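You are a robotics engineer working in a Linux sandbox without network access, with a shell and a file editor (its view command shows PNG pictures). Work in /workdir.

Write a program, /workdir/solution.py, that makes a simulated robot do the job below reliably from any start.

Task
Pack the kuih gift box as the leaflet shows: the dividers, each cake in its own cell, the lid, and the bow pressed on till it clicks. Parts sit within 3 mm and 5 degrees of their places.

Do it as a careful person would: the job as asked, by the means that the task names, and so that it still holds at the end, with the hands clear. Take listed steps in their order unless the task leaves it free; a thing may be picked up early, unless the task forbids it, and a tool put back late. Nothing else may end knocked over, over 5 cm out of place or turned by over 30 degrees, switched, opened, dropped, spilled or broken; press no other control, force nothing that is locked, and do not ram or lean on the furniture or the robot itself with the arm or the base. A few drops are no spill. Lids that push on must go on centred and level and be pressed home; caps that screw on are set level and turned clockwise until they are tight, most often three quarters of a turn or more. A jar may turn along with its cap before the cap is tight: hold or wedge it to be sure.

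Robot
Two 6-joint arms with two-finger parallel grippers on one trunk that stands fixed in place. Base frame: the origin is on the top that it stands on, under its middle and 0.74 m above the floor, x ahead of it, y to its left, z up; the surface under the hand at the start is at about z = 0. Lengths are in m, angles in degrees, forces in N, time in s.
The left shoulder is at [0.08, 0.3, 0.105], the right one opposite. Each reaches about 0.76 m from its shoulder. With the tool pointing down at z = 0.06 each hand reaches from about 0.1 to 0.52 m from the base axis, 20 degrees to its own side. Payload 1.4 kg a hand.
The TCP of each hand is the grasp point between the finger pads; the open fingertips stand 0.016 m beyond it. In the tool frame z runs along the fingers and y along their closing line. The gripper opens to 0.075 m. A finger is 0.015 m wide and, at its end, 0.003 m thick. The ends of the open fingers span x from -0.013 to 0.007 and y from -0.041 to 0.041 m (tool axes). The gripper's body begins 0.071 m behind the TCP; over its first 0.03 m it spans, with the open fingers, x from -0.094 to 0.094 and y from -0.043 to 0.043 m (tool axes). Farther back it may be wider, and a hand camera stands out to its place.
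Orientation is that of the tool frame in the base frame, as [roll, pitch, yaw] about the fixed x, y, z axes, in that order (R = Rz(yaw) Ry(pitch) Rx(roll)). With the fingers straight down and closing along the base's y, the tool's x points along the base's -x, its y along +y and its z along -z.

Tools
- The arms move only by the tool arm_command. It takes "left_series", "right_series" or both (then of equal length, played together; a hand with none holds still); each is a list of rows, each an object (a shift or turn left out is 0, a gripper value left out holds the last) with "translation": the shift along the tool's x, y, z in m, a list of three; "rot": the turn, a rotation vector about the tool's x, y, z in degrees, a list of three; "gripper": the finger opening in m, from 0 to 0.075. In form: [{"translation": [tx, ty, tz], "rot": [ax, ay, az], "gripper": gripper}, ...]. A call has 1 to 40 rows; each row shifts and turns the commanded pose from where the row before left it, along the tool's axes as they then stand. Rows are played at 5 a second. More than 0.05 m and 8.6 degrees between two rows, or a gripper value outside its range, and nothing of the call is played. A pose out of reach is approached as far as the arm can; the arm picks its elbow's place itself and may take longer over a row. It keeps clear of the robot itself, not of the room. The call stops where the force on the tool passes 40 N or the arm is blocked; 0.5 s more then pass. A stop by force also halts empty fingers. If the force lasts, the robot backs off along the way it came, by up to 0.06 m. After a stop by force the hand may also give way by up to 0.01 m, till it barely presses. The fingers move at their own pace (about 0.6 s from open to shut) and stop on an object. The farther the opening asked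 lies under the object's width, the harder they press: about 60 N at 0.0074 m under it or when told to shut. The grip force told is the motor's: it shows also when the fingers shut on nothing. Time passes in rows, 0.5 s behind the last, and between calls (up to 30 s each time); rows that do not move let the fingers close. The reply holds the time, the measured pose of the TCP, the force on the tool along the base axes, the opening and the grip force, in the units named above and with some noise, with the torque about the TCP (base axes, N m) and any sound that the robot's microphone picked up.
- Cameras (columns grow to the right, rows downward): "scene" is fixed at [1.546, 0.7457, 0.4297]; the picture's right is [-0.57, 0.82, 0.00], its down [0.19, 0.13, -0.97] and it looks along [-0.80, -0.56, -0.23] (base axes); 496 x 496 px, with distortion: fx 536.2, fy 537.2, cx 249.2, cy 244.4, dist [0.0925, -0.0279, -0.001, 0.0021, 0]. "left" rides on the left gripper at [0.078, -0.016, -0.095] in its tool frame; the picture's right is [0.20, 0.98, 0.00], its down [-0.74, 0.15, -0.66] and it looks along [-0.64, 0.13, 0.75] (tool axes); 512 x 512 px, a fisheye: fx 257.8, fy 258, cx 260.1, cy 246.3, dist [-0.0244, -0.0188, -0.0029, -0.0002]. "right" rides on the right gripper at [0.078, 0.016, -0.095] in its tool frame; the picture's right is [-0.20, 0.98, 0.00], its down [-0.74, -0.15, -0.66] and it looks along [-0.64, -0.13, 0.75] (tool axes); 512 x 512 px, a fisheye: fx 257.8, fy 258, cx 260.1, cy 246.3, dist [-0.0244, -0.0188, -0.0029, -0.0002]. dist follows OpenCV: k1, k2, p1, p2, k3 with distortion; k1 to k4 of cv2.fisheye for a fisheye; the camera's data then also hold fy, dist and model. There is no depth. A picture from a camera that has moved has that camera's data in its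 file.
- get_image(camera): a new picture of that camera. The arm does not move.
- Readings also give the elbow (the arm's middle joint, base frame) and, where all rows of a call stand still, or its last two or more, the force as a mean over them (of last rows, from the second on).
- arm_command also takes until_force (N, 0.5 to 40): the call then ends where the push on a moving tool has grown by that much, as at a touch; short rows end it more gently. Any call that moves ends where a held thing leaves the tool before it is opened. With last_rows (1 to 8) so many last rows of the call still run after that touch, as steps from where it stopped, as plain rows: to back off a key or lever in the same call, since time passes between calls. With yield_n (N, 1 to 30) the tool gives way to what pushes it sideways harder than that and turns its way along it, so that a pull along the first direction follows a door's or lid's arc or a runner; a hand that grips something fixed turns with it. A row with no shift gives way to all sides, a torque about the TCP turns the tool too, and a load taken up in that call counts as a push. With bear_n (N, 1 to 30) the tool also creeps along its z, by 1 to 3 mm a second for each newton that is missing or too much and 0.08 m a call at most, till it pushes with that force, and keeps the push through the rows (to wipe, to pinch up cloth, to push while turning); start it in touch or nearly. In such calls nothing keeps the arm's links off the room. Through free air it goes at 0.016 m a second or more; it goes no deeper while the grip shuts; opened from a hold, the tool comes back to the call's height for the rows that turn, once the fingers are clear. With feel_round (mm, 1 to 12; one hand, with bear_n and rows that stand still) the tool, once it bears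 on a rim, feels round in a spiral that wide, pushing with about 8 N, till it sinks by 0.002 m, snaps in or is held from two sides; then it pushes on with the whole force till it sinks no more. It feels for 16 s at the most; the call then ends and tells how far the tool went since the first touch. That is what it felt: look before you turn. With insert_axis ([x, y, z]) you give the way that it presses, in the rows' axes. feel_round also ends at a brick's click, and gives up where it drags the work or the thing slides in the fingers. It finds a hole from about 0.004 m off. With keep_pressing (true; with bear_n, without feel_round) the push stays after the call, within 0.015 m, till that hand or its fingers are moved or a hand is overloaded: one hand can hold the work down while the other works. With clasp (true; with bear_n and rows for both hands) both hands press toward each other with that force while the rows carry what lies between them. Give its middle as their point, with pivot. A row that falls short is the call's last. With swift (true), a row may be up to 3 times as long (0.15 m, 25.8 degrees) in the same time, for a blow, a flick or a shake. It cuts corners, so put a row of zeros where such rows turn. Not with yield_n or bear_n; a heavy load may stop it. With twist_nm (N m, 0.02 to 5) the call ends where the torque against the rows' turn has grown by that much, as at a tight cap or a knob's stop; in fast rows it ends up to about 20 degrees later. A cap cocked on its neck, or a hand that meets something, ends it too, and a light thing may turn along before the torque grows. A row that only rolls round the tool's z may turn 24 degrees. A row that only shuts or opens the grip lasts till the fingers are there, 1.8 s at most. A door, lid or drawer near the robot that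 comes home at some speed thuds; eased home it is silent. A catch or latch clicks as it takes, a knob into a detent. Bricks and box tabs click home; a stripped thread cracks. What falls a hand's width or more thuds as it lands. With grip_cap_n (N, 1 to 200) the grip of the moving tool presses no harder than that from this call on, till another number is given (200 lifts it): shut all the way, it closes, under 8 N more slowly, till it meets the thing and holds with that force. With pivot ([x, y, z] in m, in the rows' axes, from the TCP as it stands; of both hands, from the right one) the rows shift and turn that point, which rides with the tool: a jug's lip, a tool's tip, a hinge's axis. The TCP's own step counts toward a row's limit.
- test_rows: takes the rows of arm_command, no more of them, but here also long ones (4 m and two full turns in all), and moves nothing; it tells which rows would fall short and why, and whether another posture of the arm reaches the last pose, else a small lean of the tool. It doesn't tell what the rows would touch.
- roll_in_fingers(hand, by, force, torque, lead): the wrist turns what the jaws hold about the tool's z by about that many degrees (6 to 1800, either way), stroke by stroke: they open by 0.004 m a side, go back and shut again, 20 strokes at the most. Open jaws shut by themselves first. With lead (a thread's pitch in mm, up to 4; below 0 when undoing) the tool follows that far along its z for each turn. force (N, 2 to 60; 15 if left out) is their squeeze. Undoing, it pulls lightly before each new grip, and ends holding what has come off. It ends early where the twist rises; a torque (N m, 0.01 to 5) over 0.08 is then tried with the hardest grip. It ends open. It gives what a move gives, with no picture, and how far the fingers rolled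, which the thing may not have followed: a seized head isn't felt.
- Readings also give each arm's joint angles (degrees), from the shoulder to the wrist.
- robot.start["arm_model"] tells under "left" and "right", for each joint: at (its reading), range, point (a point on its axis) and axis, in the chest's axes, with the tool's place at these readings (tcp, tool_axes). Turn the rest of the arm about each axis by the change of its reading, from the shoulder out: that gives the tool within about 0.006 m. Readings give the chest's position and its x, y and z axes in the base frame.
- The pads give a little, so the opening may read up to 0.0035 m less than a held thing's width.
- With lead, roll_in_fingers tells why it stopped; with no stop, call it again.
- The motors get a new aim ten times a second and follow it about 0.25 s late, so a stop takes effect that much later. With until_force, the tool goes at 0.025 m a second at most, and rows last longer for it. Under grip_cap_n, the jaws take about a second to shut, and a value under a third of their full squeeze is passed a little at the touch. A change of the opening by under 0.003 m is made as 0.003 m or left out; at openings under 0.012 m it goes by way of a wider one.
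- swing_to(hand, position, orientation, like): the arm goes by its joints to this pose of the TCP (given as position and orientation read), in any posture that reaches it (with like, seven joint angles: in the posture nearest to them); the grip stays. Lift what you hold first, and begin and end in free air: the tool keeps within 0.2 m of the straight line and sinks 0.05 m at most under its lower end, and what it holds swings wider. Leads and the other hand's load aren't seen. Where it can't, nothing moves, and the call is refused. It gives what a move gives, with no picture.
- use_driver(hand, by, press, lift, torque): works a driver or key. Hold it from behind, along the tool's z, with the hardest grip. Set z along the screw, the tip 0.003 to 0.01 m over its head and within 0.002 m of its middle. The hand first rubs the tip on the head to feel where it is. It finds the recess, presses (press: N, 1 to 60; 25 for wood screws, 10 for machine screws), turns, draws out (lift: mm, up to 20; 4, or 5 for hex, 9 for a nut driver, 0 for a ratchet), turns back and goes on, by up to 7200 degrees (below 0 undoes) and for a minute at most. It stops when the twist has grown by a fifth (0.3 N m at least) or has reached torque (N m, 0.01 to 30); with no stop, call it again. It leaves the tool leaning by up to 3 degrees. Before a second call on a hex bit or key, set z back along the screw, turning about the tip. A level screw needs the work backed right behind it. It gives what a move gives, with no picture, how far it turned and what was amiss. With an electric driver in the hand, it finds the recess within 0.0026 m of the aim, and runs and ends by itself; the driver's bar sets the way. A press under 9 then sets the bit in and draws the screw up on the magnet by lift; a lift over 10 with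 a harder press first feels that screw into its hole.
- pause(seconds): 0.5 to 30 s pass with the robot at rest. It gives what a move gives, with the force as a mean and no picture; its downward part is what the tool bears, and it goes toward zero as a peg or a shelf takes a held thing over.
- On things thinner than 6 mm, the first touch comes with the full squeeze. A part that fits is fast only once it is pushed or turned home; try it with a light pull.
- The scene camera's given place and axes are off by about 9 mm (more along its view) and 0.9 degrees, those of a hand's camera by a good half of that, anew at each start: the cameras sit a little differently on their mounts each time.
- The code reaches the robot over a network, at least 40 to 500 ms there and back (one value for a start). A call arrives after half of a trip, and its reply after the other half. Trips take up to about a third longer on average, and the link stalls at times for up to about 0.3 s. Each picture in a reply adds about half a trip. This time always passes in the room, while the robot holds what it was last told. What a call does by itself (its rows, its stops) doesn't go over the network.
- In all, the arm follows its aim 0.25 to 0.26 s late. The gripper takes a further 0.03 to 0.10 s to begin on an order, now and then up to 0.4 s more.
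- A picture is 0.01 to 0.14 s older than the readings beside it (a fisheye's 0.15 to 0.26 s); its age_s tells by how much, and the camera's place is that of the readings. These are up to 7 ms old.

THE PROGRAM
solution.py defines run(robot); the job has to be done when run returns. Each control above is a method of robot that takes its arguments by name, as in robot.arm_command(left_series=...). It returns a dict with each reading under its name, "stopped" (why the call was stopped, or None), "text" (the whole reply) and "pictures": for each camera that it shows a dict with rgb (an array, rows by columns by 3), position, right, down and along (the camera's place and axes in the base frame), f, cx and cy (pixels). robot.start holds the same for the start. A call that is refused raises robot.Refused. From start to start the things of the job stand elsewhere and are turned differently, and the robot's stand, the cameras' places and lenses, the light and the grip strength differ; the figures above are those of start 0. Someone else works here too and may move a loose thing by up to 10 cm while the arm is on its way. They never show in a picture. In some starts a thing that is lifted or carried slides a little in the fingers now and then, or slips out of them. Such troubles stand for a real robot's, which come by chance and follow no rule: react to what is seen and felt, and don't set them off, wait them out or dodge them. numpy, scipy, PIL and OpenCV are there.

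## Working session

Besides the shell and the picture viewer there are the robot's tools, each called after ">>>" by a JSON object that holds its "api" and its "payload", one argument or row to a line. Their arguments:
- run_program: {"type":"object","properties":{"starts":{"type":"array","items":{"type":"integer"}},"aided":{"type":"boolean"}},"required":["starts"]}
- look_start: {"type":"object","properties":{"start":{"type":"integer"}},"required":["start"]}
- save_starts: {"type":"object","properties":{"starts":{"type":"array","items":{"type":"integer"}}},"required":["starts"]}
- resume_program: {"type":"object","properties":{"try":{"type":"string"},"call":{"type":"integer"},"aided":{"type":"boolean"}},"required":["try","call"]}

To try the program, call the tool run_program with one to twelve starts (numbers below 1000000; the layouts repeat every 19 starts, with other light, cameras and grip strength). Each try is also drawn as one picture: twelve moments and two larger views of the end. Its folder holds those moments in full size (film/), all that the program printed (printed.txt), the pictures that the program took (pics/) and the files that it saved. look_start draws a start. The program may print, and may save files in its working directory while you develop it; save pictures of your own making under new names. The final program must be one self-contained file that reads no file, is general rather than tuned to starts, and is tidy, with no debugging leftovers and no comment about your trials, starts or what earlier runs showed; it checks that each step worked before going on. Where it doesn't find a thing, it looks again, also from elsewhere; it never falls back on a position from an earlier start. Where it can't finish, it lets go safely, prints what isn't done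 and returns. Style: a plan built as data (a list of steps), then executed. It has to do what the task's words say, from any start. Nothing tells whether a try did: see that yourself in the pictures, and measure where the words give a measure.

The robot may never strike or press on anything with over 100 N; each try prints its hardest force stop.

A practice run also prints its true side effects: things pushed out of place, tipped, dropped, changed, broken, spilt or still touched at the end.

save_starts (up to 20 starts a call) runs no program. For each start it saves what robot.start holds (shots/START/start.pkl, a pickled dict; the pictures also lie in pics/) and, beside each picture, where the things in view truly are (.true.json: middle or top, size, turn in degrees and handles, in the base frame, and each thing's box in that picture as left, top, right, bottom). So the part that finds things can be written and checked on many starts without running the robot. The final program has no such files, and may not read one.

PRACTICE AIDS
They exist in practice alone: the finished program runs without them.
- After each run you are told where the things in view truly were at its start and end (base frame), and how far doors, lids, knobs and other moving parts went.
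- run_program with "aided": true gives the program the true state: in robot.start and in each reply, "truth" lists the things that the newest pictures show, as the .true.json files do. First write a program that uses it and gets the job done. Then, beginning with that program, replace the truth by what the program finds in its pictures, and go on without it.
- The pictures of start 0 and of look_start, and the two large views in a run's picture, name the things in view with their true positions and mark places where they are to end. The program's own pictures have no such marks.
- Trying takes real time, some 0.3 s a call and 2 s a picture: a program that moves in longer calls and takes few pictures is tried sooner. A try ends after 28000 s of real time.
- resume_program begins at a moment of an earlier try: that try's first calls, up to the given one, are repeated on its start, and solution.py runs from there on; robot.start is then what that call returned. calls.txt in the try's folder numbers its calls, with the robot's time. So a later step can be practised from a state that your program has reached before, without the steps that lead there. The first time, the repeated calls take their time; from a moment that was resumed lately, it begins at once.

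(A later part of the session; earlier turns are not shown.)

```bash
cd /workdir/dev; cat src/g_world.py src/h_moves.py
```

```text
# ---------------------------------------------------------------- the table

STOCK = ['box', 'tray', 'rack', 'leaflet', 'lid', 'bow', 'red cake'] + 2 * [
    'yellow divider', 'white divider', 'pink cake', 'yellow cake', 'blue cake', 'green cake']
CELL = 6 * MM
GRID = np.stack(np.meshgrid(np.arange(-.05, 1.05, CELL), np.arange(-.75, .75, CELL), indexing='ij'), -1)
ROUGH = spread(15, 15, .5, .1, .1, 12)          # how well a thing's pose is known when it is first spotted
ASKEW = spread(3, 3, 3, 3, 3, 3)
IN_SLOTS = spread(.4, 1.5, 3, 1, 2, 1)
IN_RACK = spread(2, .5, .3, .5, .1, .3)
SNUG = spread(.3, .3, .3, .1, .1, .3)
# A fit can slip by the width of the lid's gilt stripe, so it is tried from each of these offsets as well.
STRIPE_STARTS = [spread(x, y, 0, 0, 0, 0) for x in (0, -3.5, 3.5) for y in (0, -3.5, 3.5)]
TILTS = np.repeat([0, 1], 3)
PICTURE_AGE = .3        # a picture shows the past: the arm has to be at rest for so long before it (s)


class World:
    """Both arms, and everything on the table as far as it is known."""

    def __init__(self, robot):
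        self.robot, self.belief = robot, Belief()
        self.arms = [Arm(robot, self.belief, side) for side in ('left', 'right')]
        self.things = [Thing(self.belief, kind) for kind in STOCK]
        self.box, self.tray, self.rack, self.leaflet, self.lid, self.bow = self.things[:6]
        self.probe = Node(self.belief, None, np.eye(4), ROUGH)
        self.bare = np.zeros(GRID.shape[:2], bool)
        self.looks = 0

    def forget(self):
        self.belief.forget()
        self.bare[:] = False
        for arm in self.arms:
            arm.merits.clear()

    def found(self, *but):
        return [thing for thing in self.things if thing.found and thing not in but]

    def contents(self, *holders):
        return [thing for thing in self.found() if thing.parent in holders]

    def other(self, arm):
        return self.arms[arm is self.arms[0]]

    def look(self, arm, *wanted):
        """Takes a picture with this hand, follows the things that are known and seeks those that are not.

        Tells whether the wanted things were all seen in it.
        """
        time.sleep(PICTURE_AGE)
        arm.take(self.robot.get_image(camera=arm.side)['pictures'][arm.side], arm.held is None)
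        self.looks += 1
        self.mask_robot(arm)
        if arm.held:
            arm.held.squeeze(arm.opening)
        eye = arm.camera.pose[:3, 3]
        things = [thing for thing in self.things if not self.covered(thing)]
        for thing in sorted(things, key=lambda t: (t is not self.box, -t.shape.radius / norm(t.pose[:3, 3] - eye))):
            if thing.found:
                self.track(arm, thing, thing in wanted)
        for holder in (self.box, self.rack):
            if sum(part.seen == self.looks for part in self.contents(holder)) > 2:
                holder.missed, holder.seen, holder.merit = False, self.looks, 1.
        for thing in things:
            if not thing.found:
                self.seek(arm, thing, .64)
            elif (thing.missed or thing in wanted and thing.merit < .8) and thing.parent is None:
                self.seek(arm, thing, max(.8 if thing.seen == self.looks else .72, thing.merit + .06))
        self.chart(arm)
        return all(thing.seen == self.looks for thing in wanted)

    def mask_robot(self, arm):
        view, seen_from, other = arm.view, inv(arm.camera.pose), self.other(arm)
        view.cover(TRUNK, seen_from)
        for *centre, radius in carry(seen_from, other.balls(other.q)):
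            size = np.arcsin(min((radius + .012) / norm(centre), 1)) * view.focus[0] * 1.15
            cv2.circle(view.clear, view.project(np.array(centre)).round().astype(int).tolist(), int(size), 0, -1)

    def judge(self, arm, node, shape, others, slack, start=None):
        """Matches a shape near a node's pose, and rates the match by its edges and its tints."""
        match = arm.match(node, shape, others, slack, start)
        pose = inv(arm.camera.pose) @ node.pose @ twist(match.offset)
        match.area, match.agrees = arm.view.agreement(shape, pose, arm.scene(others))
        edges = max(match.share, match.crisp - .1)
        match.fit = match.share + match.crisp + match.agrees
        match.merit = min((edges + min(match.agrees, .9)) / 2, edges + .17) * (match.length > 60)
        return match

    def blur(self, thing):
        return BLUR * dict(tray=8, leaflet=8, rack=4).get(thing.kind, 1)

    def covered(self, thing):
        return self.lid.parent is self.box and self.box in (thing, thing.parent) and thing not in (self.lid, self.bow)

    def holder(self, thing):
        return next((arm for arm in self.arms if arm.held is thing), None)

    def slack(self, thing):
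        """How far a thing may have moved unnoticed, by where it is."""
        if self.holder(thing):
            return thing.play()
        return dict(divider=IN_SLOTS, bow=ASKEW).get(thing.family, NUDGE) if thing.parent is self.box else NUDGE

    def track(self, arm, thing, wanted):
        """Refines a thing's pose if the picture shows it, and marks it as missed if it should but does not."""
        slack = self.slack(thing)
        match = self.judge(arm, thing, thing.shape, self.found(thing), slack / 3)
        for start in STRIPE_STARTS if wanted and thing is self.lid else ():
            rival = self.judge(arm, thing, thing.shape, self.found(thing), slack / 3, start + match.offset * TILTS)
            if rival.fit > match.fit + .05 and rival.length > .8 * match.length:
                match = rival
        believed = best = thing.local
        for sunk in (0, .009, .018) if self.holder(thing) else (0,):
            if wanted and (not sunk or match.merit < .65):
                thing.local = believed @ shift(z=-sunk)
                whole = self.appearance(thing)[0] if self.contents(thing) else thing.shape
                wide = self.judge(arm, thing, whole, self.found(thing, *self.contents(thing)), 2.5 * slack)
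                better = wide.merit > match.merit + .1 or wide.fit > match.fit + .2 and thing.family != 'cake'
                if better and wide.merit > .72 and wide.length > .6 * match.length:
                    match, best = wide, thing.local
                    self.belief.loosen(thing, 2.5 * slack)
        thing.local = best
        thing.merit = match.merit
        if match.length > 90:
            arm.merits.append(match.merit)
        if match.merit > .62 or match.share > .45 + 30 / (match.length + 1):
            arm.accept(thing, match, self.blur(thing), slack)
            thing.missed, thing.seen = False, self.looks
        elif match.area > 400 and match.length > 90 and match.merit < .45 or match.area > 150 and match.agrees < .25:
            thing.missed = thing is not self.leaflet and (wanted or arm.held is not self.lid)

    def unexplained(self, arm, thing, others):
        """The pixels that show neither the robot nor a known thing that could be taken for this one."""
        view, clear = arm.view, arm.view.clear
        view.clear = clear.copy()
        holders = [self.box, self.lid] + [self.tray] * (thing.family == 'cake')
        for known in others:
            if not known.missed and known not in holders:
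                view.cover(known.shape, inv(arm.camera.pose) @ known.pose, 2)
        free, view.clear = view.clear, clear
        return free

    def places(self, step):
        places = GRID[::step, ::step].reshape(-1, 2)
        if self.leaflet.found:
            places = places[(places - self.leaflet.pose[:2, 3]) @ self.leaflet.pose[:2, 0] > -.25]
        return places

    def appearance(self, thing):
        """The shape and the look by which a thing is sought, with all that it holds."""
        load = [(part.kind, part.local) for part in self.contents(thing) if part not in (self.lid, self.bow)]
        look = LOOKS[thing.kind]
        if thing is self.rack:
            load = load if thing.found else SLOTS
            look = LOOKS['full rack'] if len(load) > 2 else look
        elif load:
            look = laden_box_look(load)
        return SHAPES[thing.kind].laden([(TOPS.get(kind, SHAPES[kind]), pose) for kind, pose in load]), look

    def seek(self, arm, thing, least):
        """Looks for a thing anywhere in the picture, and takes the best match with more than the least merit."""
        kind = thing.kind
        if 'divider' in kind and not self.rack.found or 'cake' in kind and not self.tray.found:
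            return
        others = [other for other in self.found(thing) if other.parent is not thing]
        (shape, look), best = self.appearance(thing), None
        places = self.places(3 if thing is self.leaflet else 2 if thing in (self.box, self.tray) else 1)
        for pose, score in arm.view.spot(look, arm.camera.pose, self.unexplained(arm, thing, others), places, 4):
            if norm(pose[:3, 3] - arm.camera.pose[:3, 3]) > .8 or thing is self.leaflet and score < .68:
                continue
            for turn in [0] if look[0] or kind in ('bow', 'red cake') else [0, 30, 60]:
                guess = pose @ flat(0, 0, turn * DEG, self.level(kind, pose))
                self.probe.put(None, guess, ROUGH)
                match = self.judge(arm, self.probe, shape, others, SNUG)
                fit = guess @ twist(match.offset)
                if match.merit > least and not self.crowded(thing, fit, others):
                    least, best = match.merit, (guess, match)
            if least > .88:
                break
        if best:
            known, yaw = thing.found, yaw_of(thing.pose)
            thing.put(None, best[0], ROUGH)
            arm.accept(thing, best[1], self.blur(thing))
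            if known:
                thing.relabel(np.round((yaw - yaw_of(thing.pose)) / thing.period) * thing.period)
            thing.found, thing.missed, thing.seen, thing.merit = True, False, self.looks, least
            if thing is self.rack and not known:
                self.fill_rack()

    def crowded(self, thing, pose, others):
        """Whether a thing could not stand at a pose, for its twin is there or the tray's rim."""
        if thing.family == 'cake' and 90 * MM < abs((inv(self.tray.pose) @ pose)[:2, 3]).max() < 124 * MM:
            return True
        return any(twin.kind == thing.kind and norm((twin.pose - pose)[:3, 3]) < .015 for twin in others)

    def fill_rack(self):
        for kind, slot in SLOTS:
            divider = next(thing for thing in self.things if thing.kind == kind and not thing.found)
            divider.put(self.rack, self.rack.pose @ slot, IN_RACK)
            divider.found = True

    def level(self, kind, pose):
        """The height of what a thing of this kind stands on at this place."""
        levels = [(self.lid, LID_SEAT + LID_TOP)] * (kind == 'bow' and self.covered(self.box))
        for holder, height in levels + [(self.tray, 4 * MM), (self.box, LID_SEAT if kind == 'lid' else FLOOR)]:
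            over = (abs((inv(holder.pose) @ pose)[:2, 3]) < holder.shape.high[0]).all()
            if over and holder.found and holder.kind != kind:
                return height
        return 0.

    def chart(self, arm):
        """Notes the spots of the table that this picture shows to be bare."""
        if any(thing.seen == self.looks for thing in self.things):
            points = apply(inv(arm.camera.pose), np.insert(GRID, 2, 0, -1))
            bare = cv2.erode(arm.view.tints['table'] * arm.view.clear, np.ones((5, 5)))
            self.bare |= (arm.view.sample(bare, arm.view.project(points)) > .8) & (norm(points) < .7)

    @staticmethod
    def cells(points):
        """Where points lie on the grid, as pixels."""
        return ((points[..., :2] - GRID[0, 0]) / CELL)[..., ::-1]

    def floor_plan(self, *but, balls=()):
        """For each spot of the grid, how far it is from the table's edge, the things on it and these balls."""
        def fill(image, points):
            return cv2.fillConvexPoly(image, cv2.convexHull(self.cells(points).round().astype(np.int32)), 1)

        standing = [apply(thing.pose, thing.bulk.corners[0]) for thing in self.found() if thing.parent is None]
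        spanned, taken = np.zeros((2, *self.bare.shape), np.uint8)
        self.bare |= cv2.dilate(fill(spanned, np.concatenate(standing)), np.ones((9, 9))) > 0
        for thing in self.found(*but):
            for corners in thing.bulk.corners * (thing.parent not in but):
                fill(taken, apply(thing.pose, corners))
        for ball in balls:
            if ball[2] - ball[3] < RIM + 8 * MM:
                cv2.circle(taken, self.cells(ball).round().astype(int).tolist(), round(ball[3] / CELL), 1, -1)
        table = cv2.morphologyEx(self.bare.astype(np.uint8), cv2.MORPH_CLOSE, np.ones((15, 15)))
        taken[TRUNK.gap(np.eye(4), np.insert(GRID, [2, 2], .02, -1)[..., None, :]) < 0] = 1
        return cv2.distanceTransform(table * (1 - taken), cv2.DIST_L2, 5) * CELL
# ---------------------------------------------------------------- getting about

def leaning(tilt):
    """The tool pointing down and ahead along x, tilted by so many degrees from upright."""
    return about(1, np.pi - np.asarray(tilt) * DEG)


def raised(poses, up, back=0.):
    return shift(z=up) @ poses @ shift(z=-back)


def stance(arm, heading, out, up, tilt):
    """The posture with the TCP at this heading (degrees), distance and height from the arm's base."""
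    facing = frame(arm.chain.base) @ about(2, np.asarray(heading) * DEG)
    return arm.chain.joints(facing @ shift(out, 0, up) @ leaning(tilt))


TUCKED = (.2, .32, 45)
# Where each hand looks from when things are sought: heading toward the other arm, distance, height, tilt.
LOOKOUTS = [(0, .22, .32, 45), (35, .28, .25, 22), (65, .27, .25, 22), (35, .3, .32, 50), (-10, .28, .25, 22)]
FAR_LOOKOUTS = [(heading, out, up, tilt) for out, up, tilt in ((.45, .2, 40), (.3, .17, 10), (.56, .16, 45))
                for heading in (20, 45, -5, 70, -30, 90)]
TRAVEL = np.array([.45, .35, .3, .2, .15, .1])      # roughly how far each joint carries the hand (m a radian)


class Mover(World):
    """Moves the arms so that they keep clear of everything."""

    def __init__(self, robot):
        super().__init__(robot)
        self.dice = np.random.default_rng(1)

    def room(self, arm, q, opening=None, but=(), load=None, alone=False):
        """The least gap between the arm in each posture, with its load, and anything else."""
        balls, other = arm.balls(q, opening), self.other(arm)
        hand, own = balls[..., :-9, :], balls[..., -9:-6, :]
        balls = np.delete(balls, -9, -2)
        if load is not None:
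            balls = np.concatenate([carry(arm.flange.pose_at(q) @ load[1], load[0].bulk.balls), balls], -2)
        theirs = other.balls(other.q)[np.r_[0, 1, -25:0]]
        gaps = [(balls[..., 2] - balls[..., 3]).min(-1), TRUNK.gap(np.eye(4), np.delete(balls, [-8, -7], -2))]
        for some, more, spare in [(hand, own, .01)] + [(balls[..., ::2, :], theirs, .05)] * (not alone):
            apart = norm(some[..., :, None, :3] - more[..., None, :, :3]) - some[..., 3:] - more[..., None, :, 3]
            gaps.append(apart.min((-1, -2)) - spare)
        for thing in self.found(arm.held, *but):
            gaps.append(thing.bulk.gap(thing.pose, balls) - .008 * (thing is self.leaflet))
        return np.min(gaps, 0)

    def route(self, arm, goal, margin=.014):
        """The shortest clear way to a posture over straight stretches of the joints, or None."""
        load = arm.held and (arm.held, arm.held.local)
        ends = np.array([arm.q, goal])
        tools, rooms = arm.flange.pose_at(ends), self.room(arm, ends, load=load)
        lifted = [arm.joints_for(raised(tools, up, back))
                  for up, back in ((.02, .02), (.04, 0), (.05, .05), (.1, .05), (.15, .15))]
        headings = np.sort(ends[:, 0]) / DEG + [-40, 40]
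        drawn = stance(arm, *self.dice.uniform([headings[0], .2, .1, 10], [headings[1], .55, .35, 55], (40, 4)).T)
        drawn[:, 4:] = self.dice.random((40, 1)) * ends[self.dice.integers(2, size=40), 4:]
        stops = np.concatenate([*lifted, stance(arm, ends[:, 0] / DEG, *TUCKED), drawn])
        stops = stops[np.isfinite(arm.strain(stops))]
        stops = np.r_[ends, stops[self.room(arm, stops, load=load) > margin]]
        lengths = norm((stops[:, None] - stops) * TRAVEL) + .03
        checked = set()
        while True:
            before = dijkstra(lengths, indices=1, return_predecessors=True)[1]
            if before[0] < 0:
                return None
            way = [0]
            while way[-1] != 1:
                way.append(before[way[-1]])
            for a, b in set(zip(way, way[1:])) - checked:
                q = np.linspace(stops[a], stops[b], int(lengths[a, b] / .012) + 2)
                away = norm(arm.flange.pose_at(q)[:, None, :3, 3] - tools[:, :3, 3])
                if (self.room(arm, q, load=load) < np.minimum((rooms - MM + .15 * away).min(1), margin)).any():
                    lengths[a, b] = lengths[b, a] = 0
                    break
                checked.add((a, b))
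            else:
                return stops[way[1:]]

    def go(self, arm, goal, grip=None):
        """Travels to a posture."""
        way = self.route(arm, goal)
        if way is None:
            raise Setback('no clear way')
        for q in way:
            if arm.follow([q], .025 if arm.held else .04, free=True, grip=grip):
                raise Setback('the arm was stopped on its way')

    def park(self, arm):
        """Tucks an arm in, turned away from the other one."""
        q = stance(arm, np.array([40, 25, 10, -5, -20, -35]) * np.sign(arm.chain.base[1]), *TUCKED)
        q = q[np.argmax(np.minimum(self.room(arm, q), .025))]
        if norm(q - arm.q) > .1:
            self.go(arm, q)

    def use(self, arm):
        """Gets the other arm out of this one's way."""
        self.park(self.other(arm))
        return arm

    def rise(self):
        """Lifts both hands from where they start, before anything is known of the table."""
        for arm in self.arms:
            arm.follow([stance(arm, arm.q[0] / DEG, *place) for place in ((.33, .2, 15), (.22, .32, 45))], .04)

    def scan(self, lookouts, done):
        """Looks from one lookout after the other until done says so."""
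        for arm in self.arms:
            for k, (heading, *place) in enumerate(lookouts):
                q = stance(arm, -heading * np.sign(arm.chain.base[1]), *place)
                if done():
                    return True
                if np.isfinite(arm.strain(q)) and self.room(arm, q, .075) > .02 and self.route(arm, q) is not None:
                    self.go(arm, q, grip=None if arm.held else (.075, .05, .03, .015)[k % 4])
                    self.look(arm)
            self.go(arm, stance(arm, 0, *TUCKED))
        return done()

    def vantages(self, arm, point):
        """Postures from which this hand's camera has the point in free view, the best first."""
        heading = np.arctan2(*(point - arm.chain.base)[1::-1])
        turn, tilt, far = self.dice.uniform([-40, 0, .2], [40, 55, .5], (300, 3)).T
        poses = (frame(point) @ about(2, heading + turn * DEG) @ leaning(tilt)
                 @ frame(far[:, None] * [.25, 0, -.97] - arm.camera.local[:3, 3]))
        q = arm.joints_for(poses)
        cost = arm.strain(q) + 8 * far + tilt / 60 + self.dice.random(300) * .5 + 3 * (arm.held is not None)
        best = np.argsort(cost)[:min(40, np.isfinite(cost).sum())]
        best = best[self.room(arm, q[best]) > .025]
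        return [(cost[k], arm, q[k]) for k in best]

    def inspect(self, thing):
        """Looks at a thing from close by, from elsewhere if need be, and at last all over the table."""
        for _ in range(3):
            choices = [choice for arm in self.arms for choice in self.vantages(arm, thing.pose[:3, 3])[:1]]
            if choices:
                _, arm, q = min(choices, key=lambda choice: choice[0])
                self.go(self.use(arm), q)
                if self.look(arm, thing):
                    return
        thing.missed = True
        if thing.parent is self.box:
            thing.put(None, thing.pose, ROUGH)
        if not any(self.scan(lookouts, lambda: not thing.missed) for lookouts in (LOOKOUTS, FAR_LOOKOUTS)):
            raise Setback(f'the {thing.kind} is nowhere to be seen')

    def survey(self):
        """Finds everything, and learns on the way how the arms and cameras truly stand.

        Where the pictures do not agree well with one another, it begins again from the better guess at the wrists.
        """
        for enough in (.81, .78, .74, .7):
            self.forget()
            self.scan(LOOKOUTS, lambda: False)
            if min(np.mean(arm.merits or [0]) for arm in self.arms) > enough:
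                break
        else:
            raise Setback('the pictures do not agree')
        if self.leaflet.found:
            self.scan(FAR_LOOKOUTS, lambda: all(thing.found for thing in self.things))
        missing = [thing.kind for thing in self.things if not thing.found]
        if missing:
            raise Setback('not found: ' + ', '.join(missing))
```

```bash
cd /workdir/dev; cat src/f_arm.py src/e_eye.py src/k_plan.py
```

```text
# ---------------------------------------------------------------- moving

class Setback(Exception):
    """A move or a check did not go as meant; the things in doubt are looked for and the step is tried afresh."""

    def __init__(self, what, *doubted):
        super().__init__(what)
        self.doubted = doubted


FRICTION = np.array([.14, .35, .13, .2, .22, .17]) * DEG     # how far each joint trails its command
STIFFNESS = 550                                              # of the arm in touch (N a metre)


class Arm(Eye):
    """One arm. Poses are true ones in the base frame, except aim: the commanded pose, as the robot reads it."""

    def __init__(self, robot, belief, side):
        super().__init__(belief, side, robot.start)
        self.robot, self.aim, self.lead = robot, self.told(robot.start), np.zeros(6)
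        self.held, self.reply, self.clicks, self.shunned = None, robot.start, 0, []
        self.camera_y = round(self.camera.local[1, 3] / MM)

    @property
    def q(self):
        return self.flange.q

    @property
    def pose(self):
        return self.tool.pose

    @property
    def force(self):
        return np.array(self.reply.get(self.side + '_mean force', self.reply[self.side + '_ft_force']))

    @property
    def squeeze(self):
        return self.reply[self.side + '_grip_force']

    def joints_for(self, poses):
        return self.flange.joints_for(poses)

    def strain(self, q):
        """How awkward each posture is: 0 at best, infinite where a joint is at its end or the reach runs out."""
        room = np.minimum(q - self.chain.low, self.chain.high - q) / DEG
        room[..., 2] = np.minimum(room[..., 2], (q[..., 2] / DEG - 10) / 2)
        dislike = sum(6 * np.exp(-(norm(q - shunned) / .25) ** 2) for shunned in self.shunned)
        return np.where(room.min(-1) > 1, (4 / (np.maximum(room, 1) + 3)).sum(-1) - .4 + dislike, np.inf)

    def balls(self, q, opening=None):
        """Balls that fill the hand and the arm's links in each posture."""
        opening = self.opening if opening is None else opening
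        hand = carry(self.flange.pose_at(q), hand_balls(round(opening / MM), self.camera_y))
        parts = np.array([0, .4, .7, 1, 1.2, 1.45, 1.7, 2, 2.5])
        links = np.maximum(1 - abs(parts[:, None] - np.arange(4)), 0) @ self.chain.links(q)
        radii = np.broadcast_to(np.array([50, 40, 40, 55, 65, 55, 45, 42, 42])[:, None] * MM, links.shape[:-1] + (1,))
        return np.concatenate([hand, np.concatenate([links, radii], -1)], -2)

    def send(self, poses, grip=None, **options):
        """Commands these poses, one a row; tells why the robot stopped short, if it did."""
        steps = untwist(inv(np.r_[[self.aim], poses[:-1]]) @ poses)
        rows = [dict(translation=step[:3].tolist(), rot=(step[3:] / DEG).tolist()) for step in steps]
        if grip is not None:
            rows[0]['gripper'] = float(np.clip(grip, 0, .075))
        for first in range(0, len(rows), 40):
            self.reply = self.robot.arm_command(**{self.side + '_series': rows[first:first + 40]}, **options)
            self.aim = poses[min(first + 40, len(rows)) - 1]
            self.moved(self.chain.joints(self.told(self.reply)))
            self.opening = self.reply[self.side + '_width']
            self.clicks += any(sound in str(self.reply.get('heard')) for sound in ('snap', 'click'))
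            balked = 'out of reach' in self.reply['text']
            if balked:
                self.shunned.append(self.chain.joints(poses[-1]))
            if self.reply['stopped'] or balked:
                self.aim, self.lead = self.told(self.reply), np.zeros(6)
                return self.reply['stopped'] or 'out of reach'

    def follow(self, path, stride, free=False, **options):
        """Moves through these postures by at most stride a row, leading each joint by its friction."""
        path = np.r_[[self.q], path]
        fine = np.concatenate([np.linspace(a, b, 12)[1:] for a, b in zip(path, path[1:])])
        start, leads = self.chain.joints(self.aim), [self.lead]
        for change in np.diff(fine, axis=0, prepend=path[:1]):
            leads.append(np.clip(leads[-1] + 3 * change, -FRICTION, FRICTION))
        fine = np.r_[[start], fine + leads[1:] + np.linspace(1, 0, len(fine))[:, None] * (start - self.q - self.lead)]
        poses = self.chain.tool(fine)
        steps = untwist(inv(poses[:-1]) @ poses[1:])
        way = np.r_[0, np.cumsum(np.maximum(norm(steps[:, :3]) / stride,
                                            norm(steps[:, 3:]) / min(stride * 5, 7.5 * DEG)) + 1e-9)]
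        marks = np.linspace(0, way[-1], int(way[-1]) + 2)[1:]
        if way[-1] > 2:
            marks = np.r_[marks[0] / 3, marks[:-1], marks[-1] - marks[0] / 3, marks[-1]]
        rows = np.stack([np.interp(marks, way, joint) for joint in fine.T], -1)
        rows = np.r_[rows, rows[-1:].repeat(2 * free, 0)]
        self.lead = leads[-1]
        stopped = self.send(self.chain.tool(rows), **options)
        if free and not stopped:
            self.aim = self.chain.tool(rows[-1] + .3 * (self.q + self.lead - rows[-1]))
        return stopped

    def line(self, *goals, stride=.01, **options):
        """Moves the tool straight to each of these poses in turn."""
        poses = [between(a, b, np.linspace(0, 1, 9)[1:]) for a, b in zip([self.pose, *goals], goals)]
        path = self.joints_for(np.concatenate(poses) @ inv(self.tool.local))
        if path[-1, 2] < 2 * DEG or (path[3:] < self.chain.low).any() or (path[3:] > self.chain.high).any():
            raise Setback('the way is out of reach')
        return self.follow(path, stride, **options)

    def miss(self, goal, lever=.04):
        """How far the tool is from a pose; height counts half, a turn as it shows at the end of the lever."""
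        return np.hypot(norm((goal - self.pose)[:3, 3] * [1, 1, .5]), lever * apart(goal, self.pose)[1])

    def settle(self, goal, within=.8 * MM, lever=.04):
        """Brings the tool to rest closely at a pose in free air."""
        for _ in range(5):
            if self.miss(goal, lever) < within:
                return
            if self.line(goal, free=True) or (self.pose - goal)[2, 3] > 5 * MM and self.force[2] > 10:
                raise Setback('the hand met something')

    def press(self, force):
        """Leans straight down, harder and harder, till the tool bears this force or something clicks."""
        clicks = self.clicks
        for _ in range(16):
            depth = np.clip((force + 2 - self.force[2]) / STIFFNESS, 3 * MM, 8 * MM)
            stopped = self.send((shift(z=-depth) @ self.aim)[None].repeat(3, 0))
            if stopped or self.clicks > clicks or self.force[2] > force:
                break
        self.send(between(self.aim, shift(z=-2 * MM) @ self.told(self.reply), [.25, .5, .75, 1]))
        return self.clicks > clicks

    def grip(self, opening, force=200):
        """Moves the fingers till they rest, pressing with no more than this force."""
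        self.send(self.aim[None].repeat(2 if force > 8 else 5, 0), grip=opening, grip_cap_n=force)
        for _ in range(4):
            before = self.opening
            if abs(before - opening) < 1.6 * MM or self.squeeze > min(force, 40) * .7:
                break
            self.send(self.aim[None].repeat(2, 0))
            if abs(self.opening - before) < .4 * MM:
                break
IN_PADS = spread(3, .4, 3, .5, 3, .5)           # how far a held thing may slide unnoticed, in the tool's axes

CAKE_IN_PADS = spread(.6, .4, .6, .5, 1, .5)


class Thing(Node):
    """A thing on the table. Its pose counts once it is found; it is missed while it is not seen where it was."""

    def __init__(self, belief, kind):
        super().__init__(belief, None, np.eye(4), np.zeros(6))
        self.kind, self.shape, self.bulk = kind, SHAPES[kind], BULKS[kind]
        self.found, self.missed, self.seen, self.merit = False, False, -2, 0.
        self.family, self.taken_at, self.home = kind.split()[-1], None, None
        self.period = PERIODS.get(kind, 90) * DEG

    def put(self, parent, pose, sigma):
        super().put(parent, pose, sigma)
        self.shape = (TOPS if isinstance(parent, Thing) and self.kind in TOPS else SHAPES)[self.kind]

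    def forget(self):
        super().forget()
        self.found = self.missed = False

    def play(self):
        """The ways in which a held thing may slide in the pads, in its own axes.

        A cake hangs straight under the pads and does little but sink; the lid may also spin.
        """
        cake = self.family == 'cake'
        own = spread(.3, .3, 3 if cake else .3, .1, .1, 3 * (self.kind == 'lid'))
        return np.c_[adjoint(inv(self.local)) * (CAKE_IN_PADS if cake else IN_PADS), np.diag(own)]

    def squeeze(self, opening):
        """A cake or the bow gives way between the pads."""
        if self.family in ('cake', 'bow'):
            shape = SHAPES[self.kind]
            self.shape = shape.squeezed(self.local[1, :3], np.clip(opening / 2 / shape.high[1], .5, 1))


GROUND = Shape([('table', brick((-1500, 1500), (-1500, 1500), (-10, 0)))])
WOBBLE = spread(.6, .6, .6, .15, .15, .15)      # what the arm's model leaves unexplained in a new posture
BLUR = spread(.25, .25, .25, .12, .12, .12)     # what a match gets wrong however clear the picture is
NUDGE = spread(3, 3, .3, .1, .1, 3)             # how far a resting thing may have been pushed unnoticed


class Eye:
    """One hand's tool and camera as nodes of the filter."""

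    def __init__(self, belief, side, start):
        self.belief, self.side = belief, side
        self.chain = Chain(start['arm_model'][side], np.round(start['chest position'], 3))
        picture = start['pictures'][side]
        axes = np.array([picture['right'], picture['down'], picture['along']]).T
        read = self.told(start)
        self.flange = Flange(belief, self.chain, self.chain.joints(read))
        self.tool = Node(belief, self.flange, np.eye(4), WOBBLE)
        mount = inv(read) @ frame(picture['position'], Rotation.from_matrix(axes).as_matrix())
        self.camera = Node(belief, self.tool, mount, spread(3.5, 3.5, 3.5, .5, .5, .5))
        self.opening, self.balance, self.view, self.merits = start[side + '_width'], PALETTE[0], None, []

    def told(self, reply):
        turn = Rotation.from_euler('xyz', reply[self.side + '_orientation'], degrees=True)
        return frame(reply[self.side + '_position'], turn.as_matrix())

    def moved(self, q):
        """Takes in new motor angles: the gears' play changes sides and the unexplained error fades."""
        flange, change = self.flange, q - self.flange.q
        flange.q, flange.lash = q, np.clip(flange.lash - change[0], -flange.LASH, flange.LASH)
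        keep = np.exp(-norm(change) / .6)
        self.tool.local = twist(keep * untwist(self.tool.local))
        self.belief.loosen(self.tool, WOBBLE * np.sqrt(1 - keep ** 2), keep)

    def take(self, picture, empty):
        """Makes a picture the current view; empty fingers in it tell how the camera sits."""
        self.view = View(picture, self.camera.pose, self.balance)
        self.balance, hand = self.view.balance, hand_shape(round(self.opening / MM * 2) / 2)
        if empty:
            match = self.match(self.tool, hand, [], spread(.3, .3, .3, .1, .1, .1))
            if match.share > .5:
                self.accept(self.tool, match, spread(.5, .3, .5, .5, .5, .5))
        self.view.cover(hand, inv(self.camera.local))

    def relation(self, node):
        """How a node's pose as the camera sees it depends on the filter's state."""
        return adjoint(inv(node.pose)) @ (node.jacobian() - self.camera.jacobian())

    def scene(self, things):
        seen_from = inv(self.camera.pose)
        return [(GROUND, seen_from)] + [(thing.shape, seen_from @ thing.pose) for thing in things]

    def match(self, node, shape, others, slack, start=None):
        J = self.relation(node)
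        doubt = J @ self.belief.cover @ J.T + covariance(slack)
        return Match(self.view, shape, inv(self.camera.pose) @ node.pose, doubt, self.scene(others), start)

    def accept(self, node, match, blur=BLUR, slack=None):
        """Feeds a match to the filter. One that disagrees with it is put down to the thing having moved."""
        J, soften = self.relation(node), np.linalg.inv(np.eye(6) + match.weight * blur ** 2)
        weight, pull = soften @ match.weight, soften @ match.pull
        doubt = J @ self.belief.cover @ J.T
        scaled = np.linalg.solve(np.eye(6) + weight @ doubt, pull)
        rest = match.offset - doubt @ scaled
        match.surprise = scaled @ doubt @ scaled + rest @ weight @ rest
        if slack is not None and match.surprise > 20:
            self.belief.loosen(node, slack)
        self.belief.fuse(J, weight, pull)
# ---------------------------------------------------------------- the plan

@dataclass(eq=False)
class Part:
    """One part of the leaflet: its picture's number, its kind and its place in the box's axes."""
    picture: int
    kind: str
    place: np.ndarray

    @property
    def family(self):
        return self.kind.split()[-1]


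@dataclass
class Step:
    """One step of the plan: what it is called, the packer's job that does it, and that job's arguments."""
    title: str
    job: Callable
    details: tuple = ()


def in_cell(picture, tint, column, row):
    return Part(picture, tint + ' cake', shift(column * PITCH, row * PITCH, FLOOR))


def packing(parts, later=()):
    """A step for each of these parts; they and the later ones are to go in with the box in one place."""
    return [Step(f'put in the {part.kind} of picture {part.picture}', Packer.pack, (part, [*parts[k + 1:], *later]))
            for k, part in enumerate(parts)]


DIVIDERS = [Part(2, 'yellow divider', flat(0, PITCH / 2, 0, FLOOR)),
            Part(2, 'yellow divider', flat(0, -PITCH / 2, 0, FLOOR)),
            Part(3, 'white divider', flat(PITCH / 2, 0, np.pi / 2, FLOOR)),
            Part(3, 'white divider', flat(-PITCH / 2, 0, np.pi / 2, FLOOR))]
CAKES = [in_cell(4, 'yellow', 1, 1), in_cell(4, 'pink', 0, 1), in_cell(4, 'blue', -1, 1),
         in_cell(5, 'red', 0, 0), in_cell(5, 'green', 1, 0), in_cell(5, 'green', -1, 0),
         in_cell(6, 'blue', 1, -1), in_cell(6, 'pink', 0, -1), in_cell(6, 'yellow', -1, -1)]
LID = Part(7, 'lid', shift(z=LID_SEAT))
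BOW = Part(8, 'bow', shift(z=LID_SEAT + STUD_FOOT))

PLAN = [
    Step('lift the hands', Packer.rise),
    Step('find everything', Packer.survey),
    Step('draw far dividers within reach', Packer.draw_dividers, (DIVIDERS,)),
    Step('stand the box for the dividers', Packer.stage, (DIVIDERS,)),
    *packing(DIVIDERS),
    Step('draw a far lid within reach', Packer.draw_lid, ([*CAKES, LID, BOW],)),
    Step('stand the box for the cakes', Packer.stage, ([*CAKES, LID, BOW],)),
    *packing(CAKES, [LID, BOW]),
    *[Step(f'check the {cake.kind} of picture {cake.picture} again', Packer.pack, (cake, [])) for cake in CAKES],
    Step('press the lid on', Packer.pack, (LID, [BOW])),
    Step('press the bow on till it clicks', Packer.pack, (BOW, [])),
]


def run(robot):
    packer, left = Packer(robot), list(PLAN)
    try:
        while left:
            packer.persist(left[0].job, *left[0].details)
            left.pop(0)
    except Setback as setback:
        print(f'Gave up: {setback}. Not done:', '; '.join(step.title for step in left))
    packer.let_go()
    if not left:
        print('The box is packed.')
```

```bash
cd /workdir/dev; ls ../runs/082_start117/ | head -8; ls ../runs/082_start117/L07*.jpg ../runs/082_start117/L08*.jpg | tr '\n' ' '; python3 mont.py ../runs/082_start117/L07[6-9].jpg ../runs/082_start117/L08[0-1].jpg -c 3 -s .55; cat src/b_things.py
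```

```text
L001.jpg
L002.jpg
L003.jpg
L004.jpg
L005.jpg
L006.jpg
L007.jpg
L008.jpg
../runs/082_start117/L070.jpg ../runs/082_start117/L071.jpg ../runs/082_start117/L072.jpg ../runs/082_start117/L073.jpg ../runs/082_start117/L074.jpg ../runs/082_start117/L075.jpg ../runs/082_start117/L076.jpg ../runs/082_start117/L077.jpg ../runs/082_start117/L078.jpg ../runs/082_start117/L079.jpg ../runs/082_start117/L080.jpg ../runs/082_start117/L081.jpg ../runs/082_start117/L082.jpg ../runs/082_start117/L083.jpg ../runs/082_start117/L084.jpg ../runs/082_start117/L085.jpg ../runs/082_start117/L086.jpg ../runs/082_start117/L087.jpg ../runs/082_start117/L088.jpg ../runs/082_start117/L089.jpg # Colours as they look where the table has the first of them.
COLOUR = dict(table=(185, 150, 140), far=(170, 168, 152), hand=(55, 52, 50), card=(50, 47, 44), floor=(58, 55, 52),
              rib=(140, 122, 75), wood=(100, 70, 36), lemon=(165, 122, 38), white=(175, 168, 152),
              gold=(175, 130, 45), steel=(130, 122, 115), leaf=(58, 98, 35), pink=(205, 100, 135),
              yellow=(160, 115, 30), blue=(78, 98, 158), green=(74, 135, 48), red=(160, 40, 28),
              rice=(125, 122, 102), shade=(60, 55, 45), ribbon=(32, 100, 55), paper=(205, 203, 190), print=(95, 92, 82))
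STUFF = list(COLOUR)

PITCH = 61 * MM            # from cell to cell of the box
FLOOR = 6 * MM             # top of the box's floor
RIM = 38 * MM
LENGTH = 179 * MM          # of a divider
HEIGHT = 22 * MM
LID_SEAT = 26 * MM         # the lid's lower edge when it is on
LID_TOP = 16 * MM
STUD_FOOT = 17.6 * MM      # where the bow rests, over the lid's lower edge


def box_shape():
    wall = [(x, side * y, z) for side in (1, -1) for z in (3, 37.5) for x, y in ((90, 90), (92.6, 91), (91.8, 91.8))]
    ribs = [('rib', [(x, slot + side * y, z) for x in (85.2, 90)
                     for y, z in ((2.1, 6), (5, 6), (2.1, 24.8), (4.4, 29.8), (5, 29.8))])
            for slot in (-30.5, 30.5) for side in (1, -1)]
    return Shape([('floor', brick((-90, 90), (-90, 90), (0, 6)), False)] + fourfold([('card', wall)] + ribs))


def divider_shape(stuff):
    return Shape([(stuff, [(side * x, y, z) for side in (1, -1) for y in (-1.5, 1.5)
                           for x, z in ((87, 0), (89.5, 2.3), (89.5, 20.5), (88, 22))])])


SLOTS = [(tint + ' divider', shift(0, y * MM, 6 * MM))
         for tint, y in (('yellow', -48), ('yellow', -16), ('white', 16), ('white', 48))]


def rack_shape():
    blocks = [('wood', brick((x - 10, x + 10), (y - 6.8, y + 6.8), (6, 13)), False)
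              for x in (-62, 62) for y in (-48, -16, 16, 48)]
    return Shape([('wood', brick((-75.5, 75.5), (-59.5, 59.5), (0, 6)))] + blocks)


def cake_shape(*layers):
    return Shape([(stuff, slab(16, 2.1, zs)) for stuff, zs in layers])


def on_leaflet(u, v, out=0):
    """The point u mm from the leaflet's left edge and v mm up from its foot; x points out of its face."""
    return out - .485 * v, u - 214, .875 * v


STEP_PICTURES = [[(u + 102.5 * (k % 4), v - 88 * (k // 4)) for u, v in ((46, 249), (98, 237), (77, 191), (24, 207))]
                 for k in range(7)]
PICTURES = STEP_PICTURES + [[(90, 87), (158, 72), (133, 12), (66, 32)], [(283, 12), (352, 12), (352, 81), (283, 81)]]


def leaflet_shape():
    board = [on_leaflet(*corner) for corner in brick((0, 428), (0, 303), (-3, 0))]
    return Shape([('paper', board)] + [('print', [on_leaflet(u, v, out) for u, v in picture for out in (0, .3)])
                                       for picture in PICTURES])


# A finger from its tip back: tool z, x of its back edge, and y of its inner and outer faces (mm).
FINGER = [(14, -1, .2, 2.7), (8, -10, .2, 3.8), (0, -17, .2, 5.3), (-9, -25.6, .8, 6.7), (-16, -31.7, 1.2, 8.7),
          (-28, -43, 2, 13.8), (-40, -52, 2.5, 18.7), (-49, -58, 2.5, 22.5), (-72, -75, 2.5, 24)]
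FRONT = 7                  # tool x of the fingers' front faces (mm)


@functools.lru_cache(64)
def hand_shape(opening):
    """The gripper at an opening given in mm."""
    fingers = [('hand', [(x, side * (opening / 2 + y), z) for z, back, inner, outer in FINGER[i:i + 2]
                         for x, y in ((FRONT, 0), (FRONT, outer), (back, inner), (back, inner + 1))], i < 7)
               for side in (1, -1) for i in range(len(FINGER) - 1)]
    return Shape(fingers + [('hand', brick((-90, 8), (-70, 70), (-112, -64)), False),
                            ('hand', brick((-70, -7), (-32, 32), (-220, -112)), False)])


@functools.lru_cache(64)
def hand_balls(opening, camera_y):
    """Balls (x, y, z, radius) that fill the gripper and its camera at an opening given in mm."""
    table, balls = np.array(FINGER, float)[::-1], []
    for z in (13, 8, 2, -5, -13, -23, -36, -52):
        back, outer = (np.interp(z, table[:, 0], table[:, column]) for column in (1, 3))
        for x, r in ((FRONT - outer / 2, outer / 2), ((FRONT + back) / 2, outer / 3), (back + 2, 2)):
            balls += [(x, side * (opening / 2 + r), z, r) for side in (1, -1)]
    balls += [(x, y, -88, 24) for x in (-68, -44, -20) for y in (-35, 0, 35)]
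    balls += [(-44, 0, -125, 36), (-44, 0, -166, 42), (-80, 0, -166, 32)]
    balls += [(78, camera_y, -95, 16), (88, camera_y, -107, 16)]
    balls += [(52, camera_y, -112, 11), (26, camera_y / 2, -122, 11), (4, 0, -128, 14)]
    return np.array(balls) * MM


SHAPES = {
    'box': box_shape(),
    'yellow divider': divider_shape('lemon'),
    'white divider': divider_shape('white'),
    'rack': rack_shape(),
    'leaflet': leaflet_shape(),
    'tray': Shape([('leaf', brick((-102, 102), (-102, 102), (0, 3.3)))] + fourfold(
        [('steel', [(x, side * (x - 2), z) for side in (1, -1)
                    for x, z in ((102, 0), (102, 4), (109, 11), (112, 10))])])),
    'pink cake': cake_shape(('pink', (0, 28))),
    'yellow cake': cake_shape(('yellow', (0, 28))),
    'blue cake': cake_shape(('blue', (0, 10)), ('rice', (10, 16)), ('blue', (16, 28))),
    'green cake': cake_shape(('rice', (0, 15.3)), ('green', (15.3, 28))),
    'red cake': Shape([('red', lathe([(15.9, 0), (17.5, 8), (16.7, 15), (13.4, 21), (5, 26)]))]),
    'lid': Shape(fourfold([('gold', [(x, side * x, z) for x in (87.6, 91.6) for side in (1, -1) for z in (16, 16.3)])])
                 + [('gold', lathe([(14.2, 16), (14.2, 17.6)])),
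                    ('gold', lathe([(7.8, 17.6), (7.8, 31.3), (6.8, 32.3)]))]),
    'bow': Shape([('ribbon', lathe([(12.3, 0), (12.3, 17.2)])),
                  ('ribbon', lathe([(18, 17.2), (22.7, 22), (22.6, 27), (17, 32), (8, 36.8)]))]),
}

# The turn after which a thing looks the same again, where that is not a quarter turn.
PERIODS = {'yellow divider': 180, 'white divider': 180, 'rack': 180, 'leaflet': 360, 'red cake': 15, 'bow': 15}

# In its cell a cake's sides are in the shade, and its top is what shows.
TOPS = {tint + ' cake': Shape([(tint, slab(16, 2.1, (27.5, 28))), ('shade', slab(16, 2.1, (0, 27.5)), False)])
        for tint in ('pink', 'yellow', 'blue', 'green')}

# What an arm has to keep clear of, where that is more than the eye makes out.
BULKS = {
    'lid': Shape([('gold', brick((-97, 97), (-97, 97), (0, 16))), ('gold', lathe([(8, 16), (8, 32)], 8))]),
    'leaflet': Shape([('paper', [on_leaflet(u, v, 2) for u in (-4, 432) for v in (0, 307)]
                       + brick([-195], (-216, 216), [0])),
                      ('far', brick((-400, -245), (-1500, 1500), (0, 1500)))]),
    'red cake': Shape([('red', lathe([(17.5, 0), (17.5, 26)], 8))]),
    'bow': Shape([('ribbon', lathe([(12.3, 0), (22.7, 20), (22.7, 30), (8, 37)], 8))]),
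}
BULKS = SHAPES | BULKS
TRUNK = Shape([('hand', np.add(lathe([(50, 0), (50, 120)], 8), (30, 20, 0))),
               ('hand', np.add(lathe([(50, 120), (60, 900)], 8), (30, 20, 0)))]
              + [('hand', brick((0, 120), (y - 60, y + 60), (0, 90))) for y in (-300, 300)])


def square(half, z, count=4):
    """Points spread along the sides of a square."""
    side = [(half, y, z) for y in np.linspace(-half, half, 2 * count + 1)[1::2]]
    return np.concatenate([apply(about(2, k * np.pi / 2), side) for k in range(4)])


def ring(radius, z, count=12):
    return lathe([(radius, z)], count)


def cake_look(tint):
    return 0, [(tint, True, ring(7, 22, 6)), (tint, False, ring(36, 14))]


def divider_look(tint):
    along = np.linspace(-70, 70, 8)
    return 180, [(tint, True, [(0, 0, 14)]), (tint, True, brick(along, [0], [14])),
                 (tint, False, brick(along, (-25, 25), [14])), (tint, False, brick((-115, 115), [0], [14]))]


def laden_box_look(load):
    tops = [(kind.split()[0], True, ring(7, 26, 6) + pose[:3, 3] / MM) for kind, pose in load if 'cake' in kind]
    return 360 if tops else 90, [('table', False, ring(80, 20)), ('dark', True, square(85, 30, 3)),
                                 ('dark', False, square(125, 10)), *tops]


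# How each kind is first spotted: the turn after which it repeats (0: no turn is tried), and rows of
# (tint, whether these points have it, points in mm). The first row holds for any turn.
LOOKS = {
    'box': (0, [('dark', True, ring(75, 25)), ('dark', False, ring(145, 19, 24))]),
    'tray': (90, [('green', True, ring(40, 4) + ring(90, 4)), ('green', True, square(90, 4, 6)),
                  ('green', False, square(125, 8, 6))]),
    'full rack': (360, [('yellow', True, ring(30, 10)),
                        ('yellow', True, brick((-50, -25, 0, 25, 50), (-48, -16), [20])),
                        ('pale', True, brick((-70, -35, 0, 35, 70), (16, 48), [22])),
                        ('table', True, brick((-115, 115), (-48, 0, 48), [10]) + brick((-50, 0, 50), (-90, 90), [8]))]),
    'rack': (360, [('yellow', True, ring(30, 6)), ('yellow', True, brick((-65, -25, 25, 65), (-50, 50), [6])),
                   ('table', True, brick((-105, 105), (-48, 0, 48), [0]) + brick((-50, 0, 50), (-88, 88), [0]))]),
    'lid': (90, [('yellow', True, ring(3, 24, 4)), ('gilt', True, square(91, 16, 8)), ('gilt', False, square(55, 16))]),
    'leaflet': (360, [('paper', True, [(-5, 0, 25)]), ('table', True, [(25, y, 0) for y in range(-200, 201, 50)]),
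                      ('paper', False, [on_leaflet(*np.mean(picture, 0)) for picture in PICTURES]),
                      ('paper', True, [on_leaflet(*np.mean(picture, 0) + (du, 0)) for picture in PICTURES
                                       for du in (-50, 50)])]),
    'bow': (0, [('ribbon', True, ring(10, 25, 6)), ('ribbon', False, ring(42, 20))]),
    'green cake': (0, [('green', True, ring(7, 28, 6)), ('pale', True, brick([17], (-8, 0, 8), (5, 9, 13))),
                       ('bright', True, ring(7, 28, 6))]),
    **{tint + ' cake': cake_look(tint) for tint in ('pink', 'yellow', 'blue', 'red')},
    'yellow divider': divider_look('yellow'),
    'white divider': divider_look('pale'),
}
# The tint of each stuff, and the share of its pixels that usually shows it.
TINT_OF = dict(card=('dark', .7), lemon=('yellow', .9), white=('pale', .55), gold=('gilt', .55), leaf=('green', .7),
               pink=('pink', .55), yellow=('yellow', .95), blue=('blue', .9), green=('green', .9), rice=('pale', .7),
               red=('red', .85), ribbon=('ribbon', .8), paper=('pale', .95), wood=('yellow', .9))
```

View /workdir/dev/v.png

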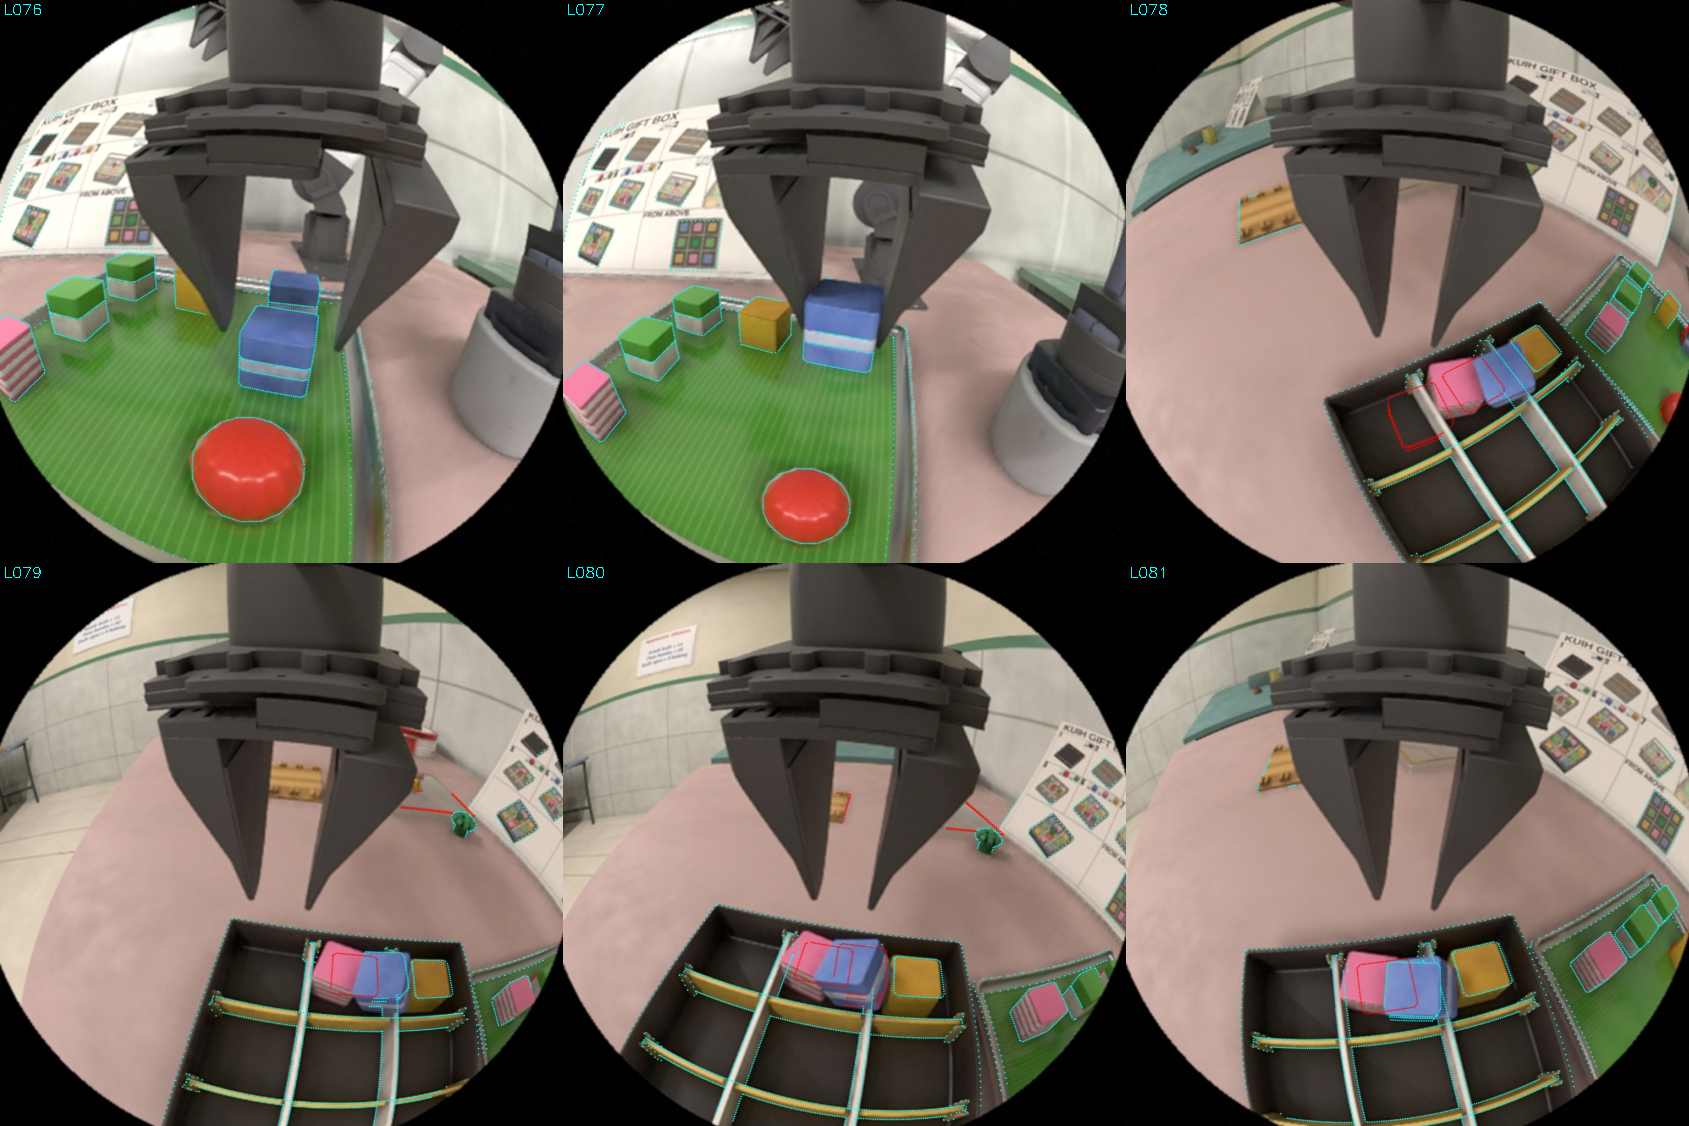

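```bash
cd /workdir/runs; ls | wc -l; for d in 0[5-8]*; do n=$(grep -c -i "left the tool\|leaves the tool\|left the" $d/printed.txt 2>/dev/null); [ "$n" != "0" ] && echo $d $n; done; grep -h -i "left the" 0[5-8]*/printed.txt | cut -c1-220 | head -30; ls 082_start117 | grep -v "^L[0-9]" | tr '\n' ' '
```

```text
162
calls.txt ck_0.pkl ck_1.pkl ck_10.pkl ck_11.pkl ck_12.pkl ck_2.pkl ck_3.pkl ck_4.pkl ck_5.pkl ck_6.pkl ck_7.pkl ck_8.pkl ck_9.pkl ck_end.pkl ck_fail.pkl film film.png log.txt pics printed.txt rec.pkl solution.py 
```

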